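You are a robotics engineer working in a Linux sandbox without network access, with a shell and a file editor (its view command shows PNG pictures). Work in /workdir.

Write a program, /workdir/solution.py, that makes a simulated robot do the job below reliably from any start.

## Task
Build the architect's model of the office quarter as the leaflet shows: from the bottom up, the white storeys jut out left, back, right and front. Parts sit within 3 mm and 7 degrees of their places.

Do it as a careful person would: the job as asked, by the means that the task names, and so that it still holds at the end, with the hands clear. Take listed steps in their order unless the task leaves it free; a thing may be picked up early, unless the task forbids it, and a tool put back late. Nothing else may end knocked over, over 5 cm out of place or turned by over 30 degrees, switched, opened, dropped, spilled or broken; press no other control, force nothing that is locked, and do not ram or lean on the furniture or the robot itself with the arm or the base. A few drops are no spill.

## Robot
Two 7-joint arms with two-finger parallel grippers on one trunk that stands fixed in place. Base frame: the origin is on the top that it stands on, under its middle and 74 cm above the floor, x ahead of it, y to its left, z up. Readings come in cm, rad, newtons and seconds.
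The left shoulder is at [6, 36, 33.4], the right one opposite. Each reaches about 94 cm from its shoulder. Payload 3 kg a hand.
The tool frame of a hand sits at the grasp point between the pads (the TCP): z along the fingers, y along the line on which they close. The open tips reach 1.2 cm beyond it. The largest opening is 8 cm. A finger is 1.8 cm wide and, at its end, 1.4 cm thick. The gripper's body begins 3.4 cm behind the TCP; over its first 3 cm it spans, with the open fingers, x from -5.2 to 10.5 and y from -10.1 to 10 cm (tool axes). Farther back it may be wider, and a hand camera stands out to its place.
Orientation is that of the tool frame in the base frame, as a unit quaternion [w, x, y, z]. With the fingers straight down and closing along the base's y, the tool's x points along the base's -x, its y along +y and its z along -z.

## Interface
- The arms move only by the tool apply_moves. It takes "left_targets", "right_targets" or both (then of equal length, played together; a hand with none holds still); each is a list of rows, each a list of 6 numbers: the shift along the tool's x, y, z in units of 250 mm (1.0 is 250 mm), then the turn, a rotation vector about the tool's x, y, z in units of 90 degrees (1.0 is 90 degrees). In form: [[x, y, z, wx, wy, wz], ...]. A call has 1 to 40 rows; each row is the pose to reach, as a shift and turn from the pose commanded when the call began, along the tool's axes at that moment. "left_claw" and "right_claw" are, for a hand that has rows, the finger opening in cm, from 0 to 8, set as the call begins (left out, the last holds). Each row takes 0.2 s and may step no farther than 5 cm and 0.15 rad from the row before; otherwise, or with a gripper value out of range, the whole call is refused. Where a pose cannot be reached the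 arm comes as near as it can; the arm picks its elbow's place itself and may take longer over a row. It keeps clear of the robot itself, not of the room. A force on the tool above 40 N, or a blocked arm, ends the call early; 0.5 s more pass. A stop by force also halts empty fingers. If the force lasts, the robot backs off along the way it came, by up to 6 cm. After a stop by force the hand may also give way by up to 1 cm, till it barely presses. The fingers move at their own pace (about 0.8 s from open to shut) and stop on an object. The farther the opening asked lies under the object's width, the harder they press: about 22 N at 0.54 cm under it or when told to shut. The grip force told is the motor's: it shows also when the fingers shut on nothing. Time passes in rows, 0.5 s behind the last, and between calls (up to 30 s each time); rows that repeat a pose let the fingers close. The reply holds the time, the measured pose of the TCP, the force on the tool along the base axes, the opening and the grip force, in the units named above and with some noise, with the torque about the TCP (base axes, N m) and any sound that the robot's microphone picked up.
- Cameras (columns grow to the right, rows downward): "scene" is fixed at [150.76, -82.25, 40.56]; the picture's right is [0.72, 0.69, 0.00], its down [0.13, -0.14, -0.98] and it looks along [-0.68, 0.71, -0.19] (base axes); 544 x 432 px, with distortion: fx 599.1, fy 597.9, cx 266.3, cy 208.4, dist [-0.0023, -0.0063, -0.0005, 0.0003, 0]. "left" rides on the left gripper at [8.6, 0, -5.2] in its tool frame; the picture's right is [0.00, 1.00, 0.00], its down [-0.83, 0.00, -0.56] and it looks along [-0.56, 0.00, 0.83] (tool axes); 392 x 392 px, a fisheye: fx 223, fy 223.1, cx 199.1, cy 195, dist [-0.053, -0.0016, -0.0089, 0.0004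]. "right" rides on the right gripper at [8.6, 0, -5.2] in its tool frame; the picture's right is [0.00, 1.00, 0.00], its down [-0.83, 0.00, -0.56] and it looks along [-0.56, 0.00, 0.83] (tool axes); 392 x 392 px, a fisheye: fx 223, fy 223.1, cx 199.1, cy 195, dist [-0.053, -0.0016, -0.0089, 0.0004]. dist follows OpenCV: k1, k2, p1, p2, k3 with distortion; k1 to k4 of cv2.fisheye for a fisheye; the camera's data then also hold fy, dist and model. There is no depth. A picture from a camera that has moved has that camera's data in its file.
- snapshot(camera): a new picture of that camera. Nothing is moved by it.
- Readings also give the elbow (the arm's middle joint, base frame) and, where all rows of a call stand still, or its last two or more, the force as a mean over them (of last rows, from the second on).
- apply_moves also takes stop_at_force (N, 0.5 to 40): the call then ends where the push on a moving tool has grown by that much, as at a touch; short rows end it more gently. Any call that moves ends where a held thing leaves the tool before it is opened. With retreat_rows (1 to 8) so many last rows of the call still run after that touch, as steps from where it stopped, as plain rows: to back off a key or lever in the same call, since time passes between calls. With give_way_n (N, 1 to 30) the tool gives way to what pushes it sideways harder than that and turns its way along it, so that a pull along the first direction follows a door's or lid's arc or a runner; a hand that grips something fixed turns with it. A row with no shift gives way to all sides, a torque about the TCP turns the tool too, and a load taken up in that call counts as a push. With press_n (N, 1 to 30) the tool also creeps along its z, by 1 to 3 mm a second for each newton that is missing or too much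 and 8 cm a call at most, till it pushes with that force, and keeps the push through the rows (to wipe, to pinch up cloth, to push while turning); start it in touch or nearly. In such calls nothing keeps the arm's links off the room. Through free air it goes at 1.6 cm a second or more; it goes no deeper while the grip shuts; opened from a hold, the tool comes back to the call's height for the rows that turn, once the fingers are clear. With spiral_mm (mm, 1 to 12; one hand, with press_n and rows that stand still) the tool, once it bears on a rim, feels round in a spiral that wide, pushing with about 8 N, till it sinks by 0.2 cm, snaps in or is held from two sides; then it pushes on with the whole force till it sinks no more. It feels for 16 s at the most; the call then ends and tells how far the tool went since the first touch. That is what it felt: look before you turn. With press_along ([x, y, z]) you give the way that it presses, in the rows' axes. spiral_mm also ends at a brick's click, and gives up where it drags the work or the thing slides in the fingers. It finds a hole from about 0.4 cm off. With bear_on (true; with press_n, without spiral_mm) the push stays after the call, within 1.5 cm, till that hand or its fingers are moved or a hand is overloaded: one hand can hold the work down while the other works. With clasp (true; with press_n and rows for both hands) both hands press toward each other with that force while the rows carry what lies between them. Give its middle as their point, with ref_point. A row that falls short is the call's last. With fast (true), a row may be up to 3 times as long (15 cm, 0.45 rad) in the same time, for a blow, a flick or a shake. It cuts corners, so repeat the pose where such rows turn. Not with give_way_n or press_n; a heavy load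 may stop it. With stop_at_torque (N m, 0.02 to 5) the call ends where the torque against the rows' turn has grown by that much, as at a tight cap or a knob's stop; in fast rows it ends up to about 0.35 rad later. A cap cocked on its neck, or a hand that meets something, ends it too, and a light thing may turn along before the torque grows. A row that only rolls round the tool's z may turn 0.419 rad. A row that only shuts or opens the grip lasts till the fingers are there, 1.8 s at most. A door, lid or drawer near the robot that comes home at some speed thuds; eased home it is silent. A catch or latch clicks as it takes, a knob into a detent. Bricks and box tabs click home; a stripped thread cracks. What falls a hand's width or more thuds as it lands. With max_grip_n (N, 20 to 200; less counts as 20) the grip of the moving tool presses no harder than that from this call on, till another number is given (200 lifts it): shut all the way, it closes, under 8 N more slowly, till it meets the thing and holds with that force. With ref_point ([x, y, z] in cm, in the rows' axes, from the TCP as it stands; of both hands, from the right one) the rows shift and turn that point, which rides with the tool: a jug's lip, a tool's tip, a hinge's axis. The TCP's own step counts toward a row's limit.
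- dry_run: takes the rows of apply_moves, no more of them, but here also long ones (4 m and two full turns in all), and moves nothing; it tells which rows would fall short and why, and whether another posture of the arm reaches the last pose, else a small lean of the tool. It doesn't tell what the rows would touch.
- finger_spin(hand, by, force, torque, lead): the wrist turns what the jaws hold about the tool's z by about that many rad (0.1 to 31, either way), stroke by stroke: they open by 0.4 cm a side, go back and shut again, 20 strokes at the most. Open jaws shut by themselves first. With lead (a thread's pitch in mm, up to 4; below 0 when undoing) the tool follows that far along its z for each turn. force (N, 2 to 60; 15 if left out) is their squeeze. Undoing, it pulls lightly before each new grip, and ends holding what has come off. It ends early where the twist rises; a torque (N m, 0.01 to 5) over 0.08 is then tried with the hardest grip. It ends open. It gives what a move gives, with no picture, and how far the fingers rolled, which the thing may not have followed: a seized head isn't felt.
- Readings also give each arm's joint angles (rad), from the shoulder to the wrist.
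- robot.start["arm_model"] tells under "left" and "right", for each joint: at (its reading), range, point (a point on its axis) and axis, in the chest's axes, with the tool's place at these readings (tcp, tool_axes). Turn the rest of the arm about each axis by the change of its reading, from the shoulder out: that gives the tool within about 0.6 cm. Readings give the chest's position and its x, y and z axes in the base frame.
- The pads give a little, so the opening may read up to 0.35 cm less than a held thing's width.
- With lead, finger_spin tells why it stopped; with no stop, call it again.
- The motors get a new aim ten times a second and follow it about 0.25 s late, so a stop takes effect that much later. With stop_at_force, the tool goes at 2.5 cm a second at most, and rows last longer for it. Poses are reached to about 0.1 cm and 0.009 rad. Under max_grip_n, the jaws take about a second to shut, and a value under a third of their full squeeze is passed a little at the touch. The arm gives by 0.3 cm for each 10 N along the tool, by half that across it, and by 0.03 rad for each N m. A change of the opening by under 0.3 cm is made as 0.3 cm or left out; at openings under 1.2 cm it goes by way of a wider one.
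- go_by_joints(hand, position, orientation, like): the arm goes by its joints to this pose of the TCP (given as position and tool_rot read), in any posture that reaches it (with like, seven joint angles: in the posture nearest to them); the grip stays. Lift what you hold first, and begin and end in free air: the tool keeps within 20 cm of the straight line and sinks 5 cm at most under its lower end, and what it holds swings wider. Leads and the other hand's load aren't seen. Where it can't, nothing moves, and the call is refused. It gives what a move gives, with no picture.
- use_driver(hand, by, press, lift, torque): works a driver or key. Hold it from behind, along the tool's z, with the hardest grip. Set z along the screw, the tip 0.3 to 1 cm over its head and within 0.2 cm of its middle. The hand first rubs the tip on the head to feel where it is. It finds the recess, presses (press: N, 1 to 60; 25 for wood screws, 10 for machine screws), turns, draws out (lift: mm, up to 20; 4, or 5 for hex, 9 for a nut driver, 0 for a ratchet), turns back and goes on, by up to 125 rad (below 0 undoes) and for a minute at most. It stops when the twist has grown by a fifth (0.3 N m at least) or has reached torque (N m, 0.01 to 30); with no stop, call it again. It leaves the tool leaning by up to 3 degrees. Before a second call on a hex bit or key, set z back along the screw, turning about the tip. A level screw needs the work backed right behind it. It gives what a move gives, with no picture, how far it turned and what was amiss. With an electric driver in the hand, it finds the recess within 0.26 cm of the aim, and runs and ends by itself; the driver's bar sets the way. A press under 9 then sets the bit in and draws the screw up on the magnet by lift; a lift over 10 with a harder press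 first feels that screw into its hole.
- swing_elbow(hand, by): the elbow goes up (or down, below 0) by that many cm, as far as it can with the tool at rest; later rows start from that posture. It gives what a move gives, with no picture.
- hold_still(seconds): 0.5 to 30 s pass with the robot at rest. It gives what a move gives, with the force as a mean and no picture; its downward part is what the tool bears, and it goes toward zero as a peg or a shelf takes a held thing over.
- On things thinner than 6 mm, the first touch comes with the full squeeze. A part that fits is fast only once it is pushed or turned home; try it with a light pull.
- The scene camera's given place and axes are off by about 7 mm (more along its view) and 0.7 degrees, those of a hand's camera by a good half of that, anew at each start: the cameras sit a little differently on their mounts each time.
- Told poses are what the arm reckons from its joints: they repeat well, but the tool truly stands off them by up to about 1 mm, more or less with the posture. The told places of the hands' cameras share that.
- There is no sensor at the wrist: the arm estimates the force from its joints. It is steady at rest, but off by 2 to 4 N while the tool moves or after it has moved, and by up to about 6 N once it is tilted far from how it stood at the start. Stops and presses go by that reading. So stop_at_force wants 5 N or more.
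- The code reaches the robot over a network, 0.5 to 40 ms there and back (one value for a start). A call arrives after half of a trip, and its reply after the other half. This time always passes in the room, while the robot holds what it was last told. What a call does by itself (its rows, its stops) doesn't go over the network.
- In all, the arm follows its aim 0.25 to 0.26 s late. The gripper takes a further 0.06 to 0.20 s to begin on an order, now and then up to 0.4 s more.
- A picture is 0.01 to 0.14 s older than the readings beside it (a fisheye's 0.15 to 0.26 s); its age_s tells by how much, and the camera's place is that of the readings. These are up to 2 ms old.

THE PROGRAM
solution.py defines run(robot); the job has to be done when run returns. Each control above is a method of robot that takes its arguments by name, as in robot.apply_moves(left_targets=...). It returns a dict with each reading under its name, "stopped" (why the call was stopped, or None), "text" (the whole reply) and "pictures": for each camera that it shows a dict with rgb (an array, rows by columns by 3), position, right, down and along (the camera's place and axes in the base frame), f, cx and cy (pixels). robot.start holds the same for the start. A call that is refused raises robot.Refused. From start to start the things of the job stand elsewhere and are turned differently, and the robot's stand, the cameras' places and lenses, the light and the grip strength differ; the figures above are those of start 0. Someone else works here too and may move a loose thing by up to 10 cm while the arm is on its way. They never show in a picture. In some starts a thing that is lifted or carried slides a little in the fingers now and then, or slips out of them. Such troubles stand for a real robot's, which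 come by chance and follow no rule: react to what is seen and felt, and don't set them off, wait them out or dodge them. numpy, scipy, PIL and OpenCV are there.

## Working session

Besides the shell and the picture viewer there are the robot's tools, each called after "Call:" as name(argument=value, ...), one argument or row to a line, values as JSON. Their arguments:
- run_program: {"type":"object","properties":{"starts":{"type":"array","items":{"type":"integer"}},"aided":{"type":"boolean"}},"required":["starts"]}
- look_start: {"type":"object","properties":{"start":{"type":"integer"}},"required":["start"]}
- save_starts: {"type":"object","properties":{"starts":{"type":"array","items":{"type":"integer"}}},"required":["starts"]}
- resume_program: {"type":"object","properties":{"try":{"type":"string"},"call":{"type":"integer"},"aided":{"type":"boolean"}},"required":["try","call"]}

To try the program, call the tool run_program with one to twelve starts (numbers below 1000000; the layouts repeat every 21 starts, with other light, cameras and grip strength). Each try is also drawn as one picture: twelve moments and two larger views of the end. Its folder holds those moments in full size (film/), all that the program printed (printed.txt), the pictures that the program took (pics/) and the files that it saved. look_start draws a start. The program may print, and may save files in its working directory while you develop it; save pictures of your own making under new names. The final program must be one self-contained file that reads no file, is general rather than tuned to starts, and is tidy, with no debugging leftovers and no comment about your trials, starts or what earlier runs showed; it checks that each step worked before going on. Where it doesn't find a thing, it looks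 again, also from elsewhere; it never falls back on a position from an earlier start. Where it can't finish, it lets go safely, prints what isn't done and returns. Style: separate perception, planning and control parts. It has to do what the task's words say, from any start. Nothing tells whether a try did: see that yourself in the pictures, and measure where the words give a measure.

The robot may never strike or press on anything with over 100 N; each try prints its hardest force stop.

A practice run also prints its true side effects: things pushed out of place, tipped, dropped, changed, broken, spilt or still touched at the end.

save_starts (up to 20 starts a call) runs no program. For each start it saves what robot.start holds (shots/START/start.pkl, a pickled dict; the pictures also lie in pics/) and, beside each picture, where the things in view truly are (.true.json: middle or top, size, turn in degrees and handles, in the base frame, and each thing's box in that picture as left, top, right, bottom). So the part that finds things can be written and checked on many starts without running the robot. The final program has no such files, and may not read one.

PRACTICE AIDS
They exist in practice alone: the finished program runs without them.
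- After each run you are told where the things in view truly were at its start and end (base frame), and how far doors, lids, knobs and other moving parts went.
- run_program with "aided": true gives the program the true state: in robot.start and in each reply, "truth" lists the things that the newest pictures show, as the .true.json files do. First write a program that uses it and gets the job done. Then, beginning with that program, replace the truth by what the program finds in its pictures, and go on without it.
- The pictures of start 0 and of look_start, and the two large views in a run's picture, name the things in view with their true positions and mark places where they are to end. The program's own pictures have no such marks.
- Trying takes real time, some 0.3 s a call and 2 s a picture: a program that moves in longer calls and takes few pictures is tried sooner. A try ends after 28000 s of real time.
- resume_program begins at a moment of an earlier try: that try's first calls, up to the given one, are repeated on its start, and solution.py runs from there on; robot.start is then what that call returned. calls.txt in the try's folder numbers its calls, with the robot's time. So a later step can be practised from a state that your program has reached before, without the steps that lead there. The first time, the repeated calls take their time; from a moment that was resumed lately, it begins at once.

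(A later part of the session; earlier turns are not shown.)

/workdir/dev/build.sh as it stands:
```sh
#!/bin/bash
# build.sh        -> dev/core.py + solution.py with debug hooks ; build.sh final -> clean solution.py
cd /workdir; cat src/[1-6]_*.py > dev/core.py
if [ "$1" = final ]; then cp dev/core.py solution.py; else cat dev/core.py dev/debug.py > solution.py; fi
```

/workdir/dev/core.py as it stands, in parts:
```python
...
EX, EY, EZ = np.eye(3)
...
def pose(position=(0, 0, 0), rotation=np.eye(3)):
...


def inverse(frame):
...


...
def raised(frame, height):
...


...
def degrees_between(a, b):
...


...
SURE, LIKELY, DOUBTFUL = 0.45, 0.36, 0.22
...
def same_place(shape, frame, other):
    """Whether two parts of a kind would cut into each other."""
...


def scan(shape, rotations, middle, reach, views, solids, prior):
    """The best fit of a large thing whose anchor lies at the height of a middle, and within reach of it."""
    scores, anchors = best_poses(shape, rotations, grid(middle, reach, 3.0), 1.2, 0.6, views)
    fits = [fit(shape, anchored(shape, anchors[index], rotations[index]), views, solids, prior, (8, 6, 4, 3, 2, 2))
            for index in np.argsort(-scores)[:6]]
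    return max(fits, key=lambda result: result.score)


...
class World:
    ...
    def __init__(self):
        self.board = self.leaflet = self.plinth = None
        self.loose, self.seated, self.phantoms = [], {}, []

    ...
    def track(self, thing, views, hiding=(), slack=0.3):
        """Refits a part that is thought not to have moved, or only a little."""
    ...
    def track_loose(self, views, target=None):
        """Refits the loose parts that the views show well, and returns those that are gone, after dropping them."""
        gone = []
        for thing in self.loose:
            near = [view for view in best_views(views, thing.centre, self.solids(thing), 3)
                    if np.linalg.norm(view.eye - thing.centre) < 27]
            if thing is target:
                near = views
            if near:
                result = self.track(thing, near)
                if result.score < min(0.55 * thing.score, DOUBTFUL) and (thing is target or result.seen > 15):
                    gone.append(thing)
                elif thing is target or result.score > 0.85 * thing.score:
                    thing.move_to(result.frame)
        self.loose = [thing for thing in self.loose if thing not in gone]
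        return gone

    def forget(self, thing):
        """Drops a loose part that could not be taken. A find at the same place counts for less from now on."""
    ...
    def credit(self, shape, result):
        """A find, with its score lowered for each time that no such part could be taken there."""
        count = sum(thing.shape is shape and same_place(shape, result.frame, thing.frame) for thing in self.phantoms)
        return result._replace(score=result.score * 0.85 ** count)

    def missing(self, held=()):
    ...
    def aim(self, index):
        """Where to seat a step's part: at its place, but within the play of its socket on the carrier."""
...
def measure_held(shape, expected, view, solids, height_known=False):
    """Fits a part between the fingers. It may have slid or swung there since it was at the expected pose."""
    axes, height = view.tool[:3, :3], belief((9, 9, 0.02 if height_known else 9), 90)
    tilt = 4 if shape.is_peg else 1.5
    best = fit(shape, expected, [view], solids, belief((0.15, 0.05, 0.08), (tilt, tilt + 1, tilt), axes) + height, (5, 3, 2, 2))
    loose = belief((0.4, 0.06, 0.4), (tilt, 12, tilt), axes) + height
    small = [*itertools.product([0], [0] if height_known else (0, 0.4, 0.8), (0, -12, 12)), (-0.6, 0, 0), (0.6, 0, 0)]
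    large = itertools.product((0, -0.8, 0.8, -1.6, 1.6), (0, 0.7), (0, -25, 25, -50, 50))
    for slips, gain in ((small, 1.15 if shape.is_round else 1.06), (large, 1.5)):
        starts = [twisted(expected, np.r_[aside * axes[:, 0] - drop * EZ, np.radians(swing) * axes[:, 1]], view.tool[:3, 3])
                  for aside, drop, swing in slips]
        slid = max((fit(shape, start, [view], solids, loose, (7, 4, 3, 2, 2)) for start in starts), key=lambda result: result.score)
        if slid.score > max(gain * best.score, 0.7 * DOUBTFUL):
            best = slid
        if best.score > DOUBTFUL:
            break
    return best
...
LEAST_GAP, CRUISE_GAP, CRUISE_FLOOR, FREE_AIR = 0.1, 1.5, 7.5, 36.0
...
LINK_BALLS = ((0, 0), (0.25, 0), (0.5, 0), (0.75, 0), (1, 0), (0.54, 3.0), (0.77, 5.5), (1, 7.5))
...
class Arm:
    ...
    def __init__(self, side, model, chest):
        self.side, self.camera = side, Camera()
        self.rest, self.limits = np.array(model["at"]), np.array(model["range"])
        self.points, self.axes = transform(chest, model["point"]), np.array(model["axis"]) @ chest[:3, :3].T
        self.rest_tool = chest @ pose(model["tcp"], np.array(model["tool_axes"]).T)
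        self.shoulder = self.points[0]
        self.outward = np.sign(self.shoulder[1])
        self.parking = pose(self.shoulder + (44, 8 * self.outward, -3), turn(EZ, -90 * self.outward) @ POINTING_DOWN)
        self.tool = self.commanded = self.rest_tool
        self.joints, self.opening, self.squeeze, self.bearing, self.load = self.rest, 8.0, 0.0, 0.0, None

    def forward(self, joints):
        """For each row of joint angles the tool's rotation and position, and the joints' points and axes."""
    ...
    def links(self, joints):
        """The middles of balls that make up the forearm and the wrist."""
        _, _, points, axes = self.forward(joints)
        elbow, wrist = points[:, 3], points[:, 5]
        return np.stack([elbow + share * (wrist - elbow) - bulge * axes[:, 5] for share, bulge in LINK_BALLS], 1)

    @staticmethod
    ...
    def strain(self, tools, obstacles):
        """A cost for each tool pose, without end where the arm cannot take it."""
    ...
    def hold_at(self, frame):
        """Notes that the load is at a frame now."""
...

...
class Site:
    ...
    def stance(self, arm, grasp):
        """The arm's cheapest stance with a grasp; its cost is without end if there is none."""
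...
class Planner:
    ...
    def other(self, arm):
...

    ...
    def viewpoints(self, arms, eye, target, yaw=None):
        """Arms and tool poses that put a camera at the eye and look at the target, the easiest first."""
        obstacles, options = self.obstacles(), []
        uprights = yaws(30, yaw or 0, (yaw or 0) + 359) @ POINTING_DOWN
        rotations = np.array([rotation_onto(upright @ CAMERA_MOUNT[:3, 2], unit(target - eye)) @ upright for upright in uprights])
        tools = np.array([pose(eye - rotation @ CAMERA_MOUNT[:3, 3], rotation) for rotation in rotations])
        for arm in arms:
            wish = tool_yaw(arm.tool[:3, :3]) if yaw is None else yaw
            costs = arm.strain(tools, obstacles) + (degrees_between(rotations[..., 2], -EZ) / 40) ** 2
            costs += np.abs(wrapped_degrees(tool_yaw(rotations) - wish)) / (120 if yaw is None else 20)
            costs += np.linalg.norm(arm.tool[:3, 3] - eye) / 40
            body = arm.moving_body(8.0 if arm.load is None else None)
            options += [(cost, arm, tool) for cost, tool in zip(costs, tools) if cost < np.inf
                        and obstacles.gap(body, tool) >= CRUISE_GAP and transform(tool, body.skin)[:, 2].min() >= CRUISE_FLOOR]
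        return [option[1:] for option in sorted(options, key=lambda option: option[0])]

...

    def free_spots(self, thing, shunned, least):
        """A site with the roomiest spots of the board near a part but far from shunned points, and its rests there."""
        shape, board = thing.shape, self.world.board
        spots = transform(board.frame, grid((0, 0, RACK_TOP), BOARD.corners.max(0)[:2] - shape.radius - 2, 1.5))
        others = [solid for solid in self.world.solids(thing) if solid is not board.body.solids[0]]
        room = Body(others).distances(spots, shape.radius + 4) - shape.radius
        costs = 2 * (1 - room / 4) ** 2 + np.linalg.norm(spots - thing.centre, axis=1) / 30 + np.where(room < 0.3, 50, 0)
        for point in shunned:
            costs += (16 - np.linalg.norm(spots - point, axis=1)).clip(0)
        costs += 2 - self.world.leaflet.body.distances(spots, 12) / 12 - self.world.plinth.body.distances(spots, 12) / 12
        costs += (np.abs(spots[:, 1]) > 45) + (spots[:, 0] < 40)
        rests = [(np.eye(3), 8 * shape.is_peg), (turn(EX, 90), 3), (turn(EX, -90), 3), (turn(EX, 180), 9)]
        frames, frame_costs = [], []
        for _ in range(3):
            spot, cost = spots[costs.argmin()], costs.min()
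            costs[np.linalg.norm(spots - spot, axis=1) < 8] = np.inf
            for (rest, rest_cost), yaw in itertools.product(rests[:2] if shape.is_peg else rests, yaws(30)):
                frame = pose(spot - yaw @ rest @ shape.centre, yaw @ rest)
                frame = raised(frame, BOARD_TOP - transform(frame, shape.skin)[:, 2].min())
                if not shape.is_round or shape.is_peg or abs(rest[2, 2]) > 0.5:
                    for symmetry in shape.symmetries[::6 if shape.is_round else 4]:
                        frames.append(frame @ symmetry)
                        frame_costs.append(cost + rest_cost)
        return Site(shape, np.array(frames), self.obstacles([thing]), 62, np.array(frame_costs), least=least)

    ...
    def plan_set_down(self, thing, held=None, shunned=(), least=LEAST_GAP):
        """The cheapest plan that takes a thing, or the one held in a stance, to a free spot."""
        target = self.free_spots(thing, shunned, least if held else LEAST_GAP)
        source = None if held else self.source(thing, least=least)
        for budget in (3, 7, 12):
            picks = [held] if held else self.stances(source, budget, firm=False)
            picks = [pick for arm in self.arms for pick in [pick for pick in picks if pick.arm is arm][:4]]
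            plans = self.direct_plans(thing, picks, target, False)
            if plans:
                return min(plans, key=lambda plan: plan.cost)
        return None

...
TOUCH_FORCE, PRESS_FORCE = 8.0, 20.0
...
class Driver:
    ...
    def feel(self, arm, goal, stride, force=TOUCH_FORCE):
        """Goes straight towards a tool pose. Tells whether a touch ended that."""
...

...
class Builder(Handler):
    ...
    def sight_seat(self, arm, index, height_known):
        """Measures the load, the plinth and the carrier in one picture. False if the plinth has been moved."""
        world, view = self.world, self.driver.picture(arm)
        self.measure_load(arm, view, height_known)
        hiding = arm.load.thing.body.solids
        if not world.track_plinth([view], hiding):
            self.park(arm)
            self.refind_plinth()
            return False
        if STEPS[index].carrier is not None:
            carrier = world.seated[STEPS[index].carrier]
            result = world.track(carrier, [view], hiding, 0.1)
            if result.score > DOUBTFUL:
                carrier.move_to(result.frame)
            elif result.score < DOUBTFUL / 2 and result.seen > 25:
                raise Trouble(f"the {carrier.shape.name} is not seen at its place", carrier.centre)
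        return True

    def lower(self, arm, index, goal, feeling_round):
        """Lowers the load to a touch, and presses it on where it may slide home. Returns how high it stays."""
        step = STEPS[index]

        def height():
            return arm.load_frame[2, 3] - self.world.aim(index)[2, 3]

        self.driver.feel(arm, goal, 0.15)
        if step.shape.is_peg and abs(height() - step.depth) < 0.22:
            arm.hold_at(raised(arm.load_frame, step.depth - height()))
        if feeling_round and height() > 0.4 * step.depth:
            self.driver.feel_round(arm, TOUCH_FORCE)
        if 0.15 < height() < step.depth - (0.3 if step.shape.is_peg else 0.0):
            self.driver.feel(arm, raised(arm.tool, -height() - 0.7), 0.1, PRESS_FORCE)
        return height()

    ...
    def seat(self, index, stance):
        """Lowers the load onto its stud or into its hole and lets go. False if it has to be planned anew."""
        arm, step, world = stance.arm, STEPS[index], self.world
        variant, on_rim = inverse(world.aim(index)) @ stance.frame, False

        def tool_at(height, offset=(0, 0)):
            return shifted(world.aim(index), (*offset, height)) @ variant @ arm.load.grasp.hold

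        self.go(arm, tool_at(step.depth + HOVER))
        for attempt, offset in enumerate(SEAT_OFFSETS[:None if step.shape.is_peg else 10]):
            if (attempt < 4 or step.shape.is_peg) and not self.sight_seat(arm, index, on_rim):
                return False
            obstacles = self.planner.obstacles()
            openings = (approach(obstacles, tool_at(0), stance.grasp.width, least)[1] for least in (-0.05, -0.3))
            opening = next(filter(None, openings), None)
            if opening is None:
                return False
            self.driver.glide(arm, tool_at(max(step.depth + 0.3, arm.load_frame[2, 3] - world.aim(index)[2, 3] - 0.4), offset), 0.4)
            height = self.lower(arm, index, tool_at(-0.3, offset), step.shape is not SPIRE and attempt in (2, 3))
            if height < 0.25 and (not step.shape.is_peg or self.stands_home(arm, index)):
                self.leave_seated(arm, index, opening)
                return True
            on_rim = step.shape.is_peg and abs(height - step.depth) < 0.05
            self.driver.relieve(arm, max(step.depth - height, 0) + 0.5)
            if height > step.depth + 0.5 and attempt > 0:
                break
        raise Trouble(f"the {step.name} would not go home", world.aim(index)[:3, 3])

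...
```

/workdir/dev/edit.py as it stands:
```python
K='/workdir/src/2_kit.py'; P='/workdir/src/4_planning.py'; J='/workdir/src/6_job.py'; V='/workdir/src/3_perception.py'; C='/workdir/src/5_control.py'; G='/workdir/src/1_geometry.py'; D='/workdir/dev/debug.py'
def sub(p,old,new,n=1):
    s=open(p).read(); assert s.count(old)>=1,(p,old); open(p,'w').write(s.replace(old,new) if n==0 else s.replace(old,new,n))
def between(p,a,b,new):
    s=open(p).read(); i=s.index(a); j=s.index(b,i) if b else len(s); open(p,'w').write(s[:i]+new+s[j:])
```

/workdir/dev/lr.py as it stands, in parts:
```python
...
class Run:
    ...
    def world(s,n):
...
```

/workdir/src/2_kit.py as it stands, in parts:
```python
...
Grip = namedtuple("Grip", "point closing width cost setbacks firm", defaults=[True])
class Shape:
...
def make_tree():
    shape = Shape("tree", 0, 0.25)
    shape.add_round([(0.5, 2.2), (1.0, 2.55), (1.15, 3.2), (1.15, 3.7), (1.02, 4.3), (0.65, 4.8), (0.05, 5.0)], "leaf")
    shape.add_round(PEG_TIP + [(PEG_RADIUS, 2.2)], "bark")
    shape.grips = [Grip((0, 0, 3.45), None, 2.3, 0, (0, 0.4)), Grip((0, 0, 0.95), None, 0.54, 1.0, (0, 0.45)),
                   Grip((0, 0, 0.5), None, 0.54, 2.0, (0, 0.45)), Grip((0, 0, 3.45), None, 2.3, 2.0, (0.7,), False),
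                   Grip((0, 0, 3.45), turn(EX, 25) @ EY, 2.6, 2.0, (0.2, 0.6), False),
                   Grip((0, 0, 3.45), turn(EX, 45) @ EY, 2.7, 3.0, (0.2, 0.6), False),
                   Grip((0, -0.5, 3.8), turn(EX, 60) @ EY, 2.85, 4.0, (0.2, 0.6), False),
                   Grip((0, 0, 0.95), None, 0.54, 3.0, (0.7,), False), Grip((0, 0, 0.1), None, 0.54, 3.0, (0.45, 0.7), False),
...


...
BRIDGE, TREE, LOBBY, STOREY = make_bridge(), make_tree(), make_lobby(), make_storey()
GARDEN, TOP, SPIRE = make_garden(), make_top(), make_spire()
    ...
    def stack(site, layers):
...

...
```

```bash
cd /workdir/dev && cat > /tmp/e.py <<'E'
from edit import *
# links
sub(P,'''        """The middles of balls that make up the forearm and the wrist."""
        _, _, points, axes = self.forward(joints)
        elbow, wrist = points[:, 3], points[:, 5]
        return np.stack([elbow + share * (wrist - elbow) - bulge * axes[:, 5] for share, bulge in LINK_BALLS], 1)
''','''        """The middles of balls that make up the forearm and the shoulder's housing."""
        _, _, points, axes = self.forward(joints)
        elbow, wrist = points[:, 3], points[:, 5]
        forearm = [elbow + share * (wrist - elbow) - bulge * axes[:, 5] for share, bulge in LINK_BALLS]
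        return np.stack(forearm + [self.shoulder - 6.0 * axes[:, 1] - 5.0 * EZ], 1)
''')
sub(P,"self.shoulder + (44, 8 * self.outward, -3)","self.shoulder + (44, 11 * self.outward + 3, -3)")
sub(P,'''            costs = arm.strain(tools, obstacles) + (degrees_between(rotations[..., 2], -EZ) / 40) ** 2
''','''            costs = arm.strain(tools, obstacles) + np.where(leans < 46, (leans / 40) ** 2, np.inf)
''')
sub(P,'''        for arm in arms:
            wish = tool_yaw''','''        leans = degrees_between(rotations[..., 2], -EZ)
        for arm in arms:
            wish = tool_yaw''')
# free spots
sub(P,'''    def free_spots(self, thing, shunned, least):
        """A site with the roomiest spots of the board near a part but far from shunned points, and its rests there."""''',
'''    def free_spots(self, thing, shunned, least, holder):
        """A site with the roomiest spots of the board near a part but far from shunned points, and its rests there."""''')
sub(P,'''        costs += (np.abs(spots[:, 1]) > 45) + (spots[:, 0] < 40)
''','''        costs += (np.abs(spots[:, 1]) > 45) + (spots[:, 0] < 40)
        if holder:
            costs += (-holder.outward * spots[:, 1] - 16).clip(0)
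''')
sub(P,"self.free_spots(thing, shunned, least if held else LEAST_GAP)","self.free_spots(thing, shunned, least if held else LEAST_GAP, held and held.arm)")
# held pegs
sub(V,'''    for slips, gain in ((small, 1.15 if shape.is_round else 1.06), (large, 1.5)):
''','''    least_gain = 1.45 if shape.is_peg and not height_known else 1.15 if shape.is_round else 1.06
    for slips, gain in ((small, least_gain), (large, 1.5)):
''')
sub(J,'''        if step.shape.is_peg and abs(height() - step.depth) < 0.22:
''','''        if step.shape.is_peg and -0.22 < height() - step.depth < 0.8:
''')
sub(J,'''        if 0.15 < height() < step.depth - (0.3 if step.shape.is_peg else 0.0):
            self.driver.feel(arm, raised(arm.tool, -height() - 0.7), 0.1, PRESS_FORCE)
''','''        if step.shape is not SPIRE and 0.15 < height() < step.depth - 0.3 * step.shape.is_peg:
            self.driver.feel(arm, raised(arm.tool, -height() - 0.7), 0.1, PRESS_FORCE)
        if step.shape.is_peg and 0 < height() < 0.45 * step.depth:
            arm.hold_at(raised(arm.load_frame, -height()))
''')
sub(J,'''        variant, on_rim = inverse(world.aim(index)) @ stance.frame, False
''','''        variant, on_rim = inverse(world.aim(index)) @ stance.frame, False
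        spirals = {TREE: (1, 2), SPIRE: ()}.get(step.shape, (2, 3))
''')
sub(J,"step.shape is not SPIRE and attempt in (2, 3))","attempt in spirals)")
sub(J,'''            result = world.track(carrier, [view], hiding, 0.1)
            if result.score > DOUBTFUL:
''','''            result = world.track(carrier, [view], hiding, 0.1)
            if result.score <= DOUBTFUL:
                result = max(result, world.track(carrier, [view], hiding), key=lambda other: other.score)
            if result.score > DOUBTFUL:
''')
# lost things
sub(V,"self.loose, self.seated, self.phantoms = [], {}, []","self.loose, self.seated, self.phantoms, self.lost = [], {}, [], []")
sub(V,'''        """Refits the loose parts that the views show well, and returns those that are gone, after dropping them."""
''','''        """Refits the loose parts that the views show well, and returns those that are gone, after dropping them.

        A part that was thought gone before, and was found at the same place again, is given up less readily.
        """
''')
sub(V,'''                if result.score < min(0.55 * thing.score, DOUBTFUL) and (thing is target or result.seen > 15):
''','''                least = min(0.55 * thing.score, DOUBTFUL) * 0.6 ** count_alike(self.lost, thing.shape, thing.frame)
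                if result.score < least and (thing is target or result.seen > 15):
''')
sub(V,'''        self.loose = [thing for thing in self.loose if thing not in gone]
        return gone
''','''        self.loose = [thing for thing in self.loose if thing not in gone]
        self.lost += gone
        return gone
''')
sub(V,'''        count = sum(thing.shape is shape and same_place(shape, result.frame, thing.frame) for thing in self.phantoms)
        return result._replace(score=result.score * 0.85 ** count)
''','''        return result._replace(score=result.score * 0.85 ** count_alike(self.phantoms, shape, result.frame))
''')
sub(V,'''def scan(shape,''','''def count_alike(things, shape, frame):
    """How many of the things are of a shape and at about a pose."""
    return sum(thing.shape is shape and same_place(shape, frame, thing.frame) for thing in things)


def scan(shape,''')
sub(K,"shape.grips = [Grip((0, 0, 3.45), None, 2.3, 0, (0, 0.4)), Grip((0, 0, 0.95), None, 0.54, 1.0, (0, 0.45)),",
"shape.grips = [Grip((0, 0, 3.45), None, 2.3, 0, (0,)), Grip((0, 0, 3.45), None, 2.3, 1.2, (0.4,)),\n                   Grip((0, 0, 0.95), None, 0.54, 1.0, (0, 0.45)),")
E
PYTHONPATH=. python3 /tmp/e.py; cd ..; bash dev/build.sh; grep -n "depth" src/2_kit.py | head; sed -n 268,298p src/2_kit.py; cat dev/ff.sh
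```

```text
139:    def buried(self, points, depth):
140:        return np.any([solid.distance(points) < -depth for solid in self.solids], axis=0)
362:Step = namedtuple("Step", "name shape place carrier depth")
371:            depth = {TREE: TREE_DEPTH, BRIDGE: BRIDGE_DEPTH, SPIRE: SPIRE_DEPTH}.get(shape)
372:            steps.append(Step(name, shape, pose((*site, height - (depth or 0)), turn(EZ, yaw)), carrier, depth or STUD_HEIGHT))


def make_tree():
    shape = Shape("tree", 0, 0.25)
    shape.add_round([(0.5, 2.2), (1.0, 2.55), (1.15, 3.2), (1.15, 3.7), (1.02, 4.3), (0.65, 4.8), (0.05, 5.0)], "leaf")
    shape.add_round(PEG_TIP + [(PEG_RADIUS, 2.2)], "bark")
    shape.grips = [Grip((0, 0, 3.45), None, 2.3, 0, (0,)), Grip((0, 0, 3.45), None, 2.3, 1.2, (0.4,)),
                   Grip((0, 0, 0.95), None, 0.54, 1.0, (0, 0.45)),
                   Grip((0, 0, 0.5), None, 0.54, 2.0, (0, 0.45)), Grip((0, 0, 3.45), None, 2.3, 2.0, (0.7,), False),
                   Grip((0, 0, 3.45), turn(EX, 25) @ EY, 2.6, 2.0, (0.2, 0.6), False),
                   Grip((0, 0, 3.45), turn(EX, 45) @ EY, 2.7, 3.0, (0.2, 0.6), False),
                   Grip((0, -0.5, 3.8), turn(EX, 60) @ EY, 2.85, 4.0, (0.2, 0.6), False),
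                   Grip((0, 0, 0.95), None, 0.54, 3.0, (0.7,), False), Grip((0, 0, 0.1), None, 0.54, 3.0, (0.45, 0.7), False),
                   Grip((0, 0, 2.5), EZ, 5.0, 5.0, (0, 0.6), False)]
    return shape.finish()


def make_spire():
    shape = Shape("spire", 0, 0.25)
    shape.add_round([(0.7, 0.9), (0.7, 2.3)], "mirror")
    shape.add_round(PEG_TIP + [(PEG_RADIUS, 0.9)], "mirror")
    shape.add_round([(PEG_RADIUS, 2.3), (0.16, 5.6)], "mirror")
    shape.add_rim(0.7, 2.3, "steel", "mirror")
    shape.add_spots([point for point, _, _ in shape.ring((0, 0, 2.3), 0.48)], EZ, "steel")
    shape.grips = [Grip((0, 0, 1.8), None, 1.4, 0, (0, 0.45)), Grip((0, 0, 2.1), None, 1.4, 0.7, (0, 0.45)),
                   Grip((0, 0, 3.4), None, 0.47, 1.5, (0, 0.45)), Grip((0, 0, -0.2), None, 0.54, 2.0, (0, 0.45)),
                   Grip((0, 0, 1.6), None, 1.4, 1.5, (0.45, 0.7), False), Grip((0, 0, 3.4), None, 0.47, 3.0, (0.7,), False),
                   Grip((0, 0, 4.6), None, 0.4, 3.0, (0, 0.45, 0.7), False), Grip((0, 0, 2.8), EZ, 5.6, 6.0, (0, 0.6), False),
                   Grip((0, 0, 1.6), turn(EX, 40) @ EY, 2.25, 6.0, (0.45, 0.7), False)]
    return shape.finish("steel")

#!/bin/bash
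# ff.sh NAME... : fake runs, two at a time
cd /workdir; bash dev/build.sh; cd dev; export OMP_NUM_THREADS=1
printf '%s\n' "$@" | xargs -P2 -I{} sh -c 'n=$(echo {} | cut -d" " -f1); timeout 900 python3 fake.py {} > /tmp/out_$n.txt 2>&1'
for a in "$@"; do n=$(echo $a | cut -d" " -f1); cut -c1-170 /tmp/out_$n.txt | tail -n 12; done
```

```bash
cd /workdir/dev && grep -n "_DEPTH" ../src/2_kit.py | head -3; bash ff.sh 008_start0 008_start7 008_start8 008_start10 2>&1 | cut -c1-160
```

```text
181:TREE_DEPTH, BRIDGE_DEPTH, SPIRE_DEPTH = 1.1, 1.1, 0.9
335:                        [(-12.8, 0.4, RACK_TOP), (-12, 0.4, RACK_TOP - TREE_DEPTH), (-11.2, 0.4, RACK_TOP)]]
371:            depth = {TREE: TREE_DEPTH, BRIDGE: BRIDGE_DEPTH, SPIRE: SPIRE_DEPTH}.get(shape)
The model is built.
117 s, 413 calls, 110 pictures
008_start0 seated 18 sim time 743
The model is built.
162 s, 466 calls, 119 pictures
008_start7 seated 18 sim time 865
The model is built.
116 s, 435 calls, 115 pictures
008_start8 seated 18 sim time 803
The model is built.
101 s, 398 calls, 105 pictures
008_start10 seated 18 sim time 737
```

```bash
cd /workdir/dev && bash ff.sh 008_start15 008_start16 "009_start1 move=[1,7] slip=[3,9]" 009_start10 2>&1 | cut -c1-160; ls /tmp/fake* /tmp/out_* 2>/dev/null | head -20; sed -n 1,25p fake.py
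```

```text
The model is built.
109 s, 382 calls, 102 pictures
008_start15 seated 18 sim time 710
The model is built.
108 s, 401 calls, 106 pictures
008_start16 seated 18 sim time 744
upper wing floor: the wing floor is not where it was.
FAKE t225 slips solar roof
FAKE t225 DROP solar roof 0.9
solar roof: the solar roof slipped out of the fingers.
FAKE t351 moves tree [-2.65 -2.58  0.89]
tree 1: the tree is not where it was.
FAKE t420 slips tree
FAKE t420 DROP tree 0.9
tree 2: the tree slipped out of the fingers.
The model is built.
107 s, 470 calls, 130 pictures
009_start1 seated 18 sim time 875
The model is built.
112 s, 410 calls, 109 pictures
009_start10 seated 18 sim time 751
/tmp/out_008_start0.txt
/tmp/out_008_start10.txt
/tmp/out_008_start15.txt
/tmp/out_008_start16.txt
/tmp/out_008_start7.txt
/tmp/out_008_start8.txt
/tmp/out_009_start0.txt
/tmp/out_009_start1.txt
/tmp/out_009_start10.txt

/tmp/fake_008_start0:
log.txt
v000.pkl
v001.pkl
v002.pkl
v003.pkl
v004.pkl
v005.pkl
v006.pkl
v007.pkl
"""Offline stand-in for the robot: python3 fake.py FOUND_NAME [seed] [move=..] -> runs solution.py in /tmp/fake_NAME"""
import sys,os,re,pickle,time,numpy as np,cv2
src=open('/workdir/solution.py').read()
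HOOK='''
def _rec(name):
    old=getattr(Shape,name)
    def new(s,*a,**k):
        n=len(s.solids); old(s,*a,**k); d=s.__dict__.setdefault('decals',[])
        paint=[x for x in a if isinstance(x,str)][0]
        for so in s.solids[n:]: so.paint=paint
        if name=='add_panel': d.append((np.array(a[0],float),np.array(a[1],float),np.array(a[2],float),paint))
        if name=='add_disc' and a[2]!=a[3]: d.append((np.array(a[0],float),a[1],None,paint))
    setattr(Shape,name,new)
for _n in ('add_box','add_round','add_stud','add_panel','add_disc'): _rec(_n)
'''
exec(compile(src.replace('STUD_HEIGHT = 0.7\n','STUD_HEIGHT = 0.7;exec(%r)\n'%HOOK,1),'/workdir/solution.py','exec'))
SH={s.name:s for s in KIT}; INV=np.linalg.inv(TONE_AXES); WHITE=np.array([5.15,0,0])
PLINTH.solids[0].paint='walnut'; LEAFLET.solids=[Solid.box((-21,0,0),(21,.4,29.7))]+LEAFLET.solids
LEAF_DRAW=LEAFLET.solids.pop(0); LEAF_DRAW.paint='paper'
for so in BOARD.solids[1:]: so.paint='rack'
ROOF.decals=[(np.array([0,0,1.5]),EX*4.1,EY*1.9,'cell')]+ROOF.decals
class Fake:
    class Refused(Exception): pass
    def __init__(s,name,seed=0,move=(),slip=()):
        s.rng=np.random.default_rng(seed); st=int(name.split('start')[1])%21; s.start=pickle.load(open(f'/workdir/shots/{st}/start.pkl','rb'))
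```

```bash
cd /workdir/dev && cat t_survey.py; (OMP_NUM_THREADS=1 timeout 560 python3 t_survey.py '012_*' spire,tree > /tmp/s1.txt 2>&1 & OMP_NUM_THREADS=1 timeout 560 python3 t_survey.py '011_*' spire,tree > /tmp/s2.txt 2>&1; wait); cut -c1-200 /tmp/s1.txt /tmp/s2.txt
```

```text
from lr import *
import sys,time
from multiprocessing import Pool
np.set_printoptions(precision=1,suppress=True,linewidth=200)
names=sys.argv[2].split(',')
def one(d):
    r=Run(d); N=next(n for n,p in enumerate(r.P) if 'survey' not in p['caller']); out=d[-11:]
    views=[r.view(n) for n in range(2,N) if 'look_closer' not in r.P[n]['caller']]
    for name in names:
        shape=SH[name]; W=r.world(N); order=list(KIT)
        known=[t for t in W.loose if t.shape is shape]
        W.loose=[t for t in W.loose if order.index(t.shape)<order.index(shape)]
        pts=transform(W.board.frame, block_of_points((0, 0), (48, 26), 5.0)); t=time.time()
        F=Search(W,views,pts).find(shape,KIT[shape])
        T=[np.array(t['centre']) for t in r.P[5]['truth'] if name in t['name']]+([k.centre for k in known] if shape is TREE else [])
        ok=[min(np.linalg.norm(transform(f.frame,shape.centre)-c) for c in T)<1 for f in F]
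        out+=' | %s %.0fs '%(name,time.time()-t)+' '.join(('%.2f' if o else '(%.2f)')%f.score for f,o in zip(F[:7],ok))+('' if sum(ok)>=KIT[shape] else ' MISSING')
    return out
for o in Pool(2).imap(one,sorted(glob.glob('/workdir/runs/'+sys.argv[1]))): print(o,flush=True)
012_start12 | spire 7s 0.47 | tree 9s 0.71 0.62 0.61 0.50
012_start13 | spire 5s 0.59 | tree 11s 0.59 0.57 0.55 0.55
012_start14 | spire 4s 0.46 | tree 7s 0.64 0.62 0.59 0.54
012_start15 | spire 4s 0.46 | tree 8s 0.62 0.60 0.56 0.49
012_start16 | spire 5s 0.46 | tree 9s 0.65 0.64 0.54 0.51
012_start17 | spire 34s 0.45 (0.30) (0.29) (0.29) (0.27) (0.26) (0.26) | tree 11s 0.60 0.54 0.52 0.48
012_start18 | spire 3s 0.49 | tree 7s 0.55 0.54 0.53 0.49
012_start19 | spire 5s 0.52 | tree 10s 0.57 0.55 0.55 0.50
012_start20 | spire 6s 0.47 | tree 7s 0.63 0.61 0.57 0.53
/012_start3 | spire 4s 0.57 | tree 8s 0.57 0.53 0.52 0.50
/012_start5 | spire 3s 0.55 | tree 8s 0.57 0.56 0.55 0.53
/012_start9 | spire 5s 0.55 | tree 6s 0.66 0.59 0.58 0.52
/011_start0 | spire 6s 0.51 | tree 8s 0.70 0.66 0.50 0.47
/011_start1 | spire 7s 0.53 | tree 10s 0.60 0.60 0.54 0.51
011_start10 | spire 34s 0.45 (0.28) (0.28) (0.26) (0.25) (0.24) (0.24) | tree 10s 0.68 0.63 0.60 0.54
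011_start11 | spire 5s 0.57 | tree 11s 0.61 0.59 0.53 0.48
/011_start2 | spire 5s 0.51 | tree 11s 0.62 0.59 0.56 0.53
/011_start3 | spire 4s 0.57 | tree 11s 0.57 0.54 0.52 0.50
/011_start4 | spire 4s 0.48 | tree 29s 0.52 0.50 0.49 0.41
/011_start5 | spire 5s 0.49 | tree 8s 0.56 0.56 0.55 0.55
/011_start6 | spire 5s 0.47 | tree 9s 0.67 0.60 0.56 0.53
/011_start7 | spire 19s 0.41 (0.38) (0.35) (0.32) (0.32) (0.29) (0.28) | tree 4s 0.65 0.62 0.61 0.51
/011_start8 | spire 3s 0.48 | tree 5s 0.59 0.59 0.53 0.50
/011_start9 | spire 2s 0.54 | tree 4s 0.66 0.61 0.58 0.51
```

```bash
cd /workdir && bash dev/build.sh
```

```text
(no output)
```

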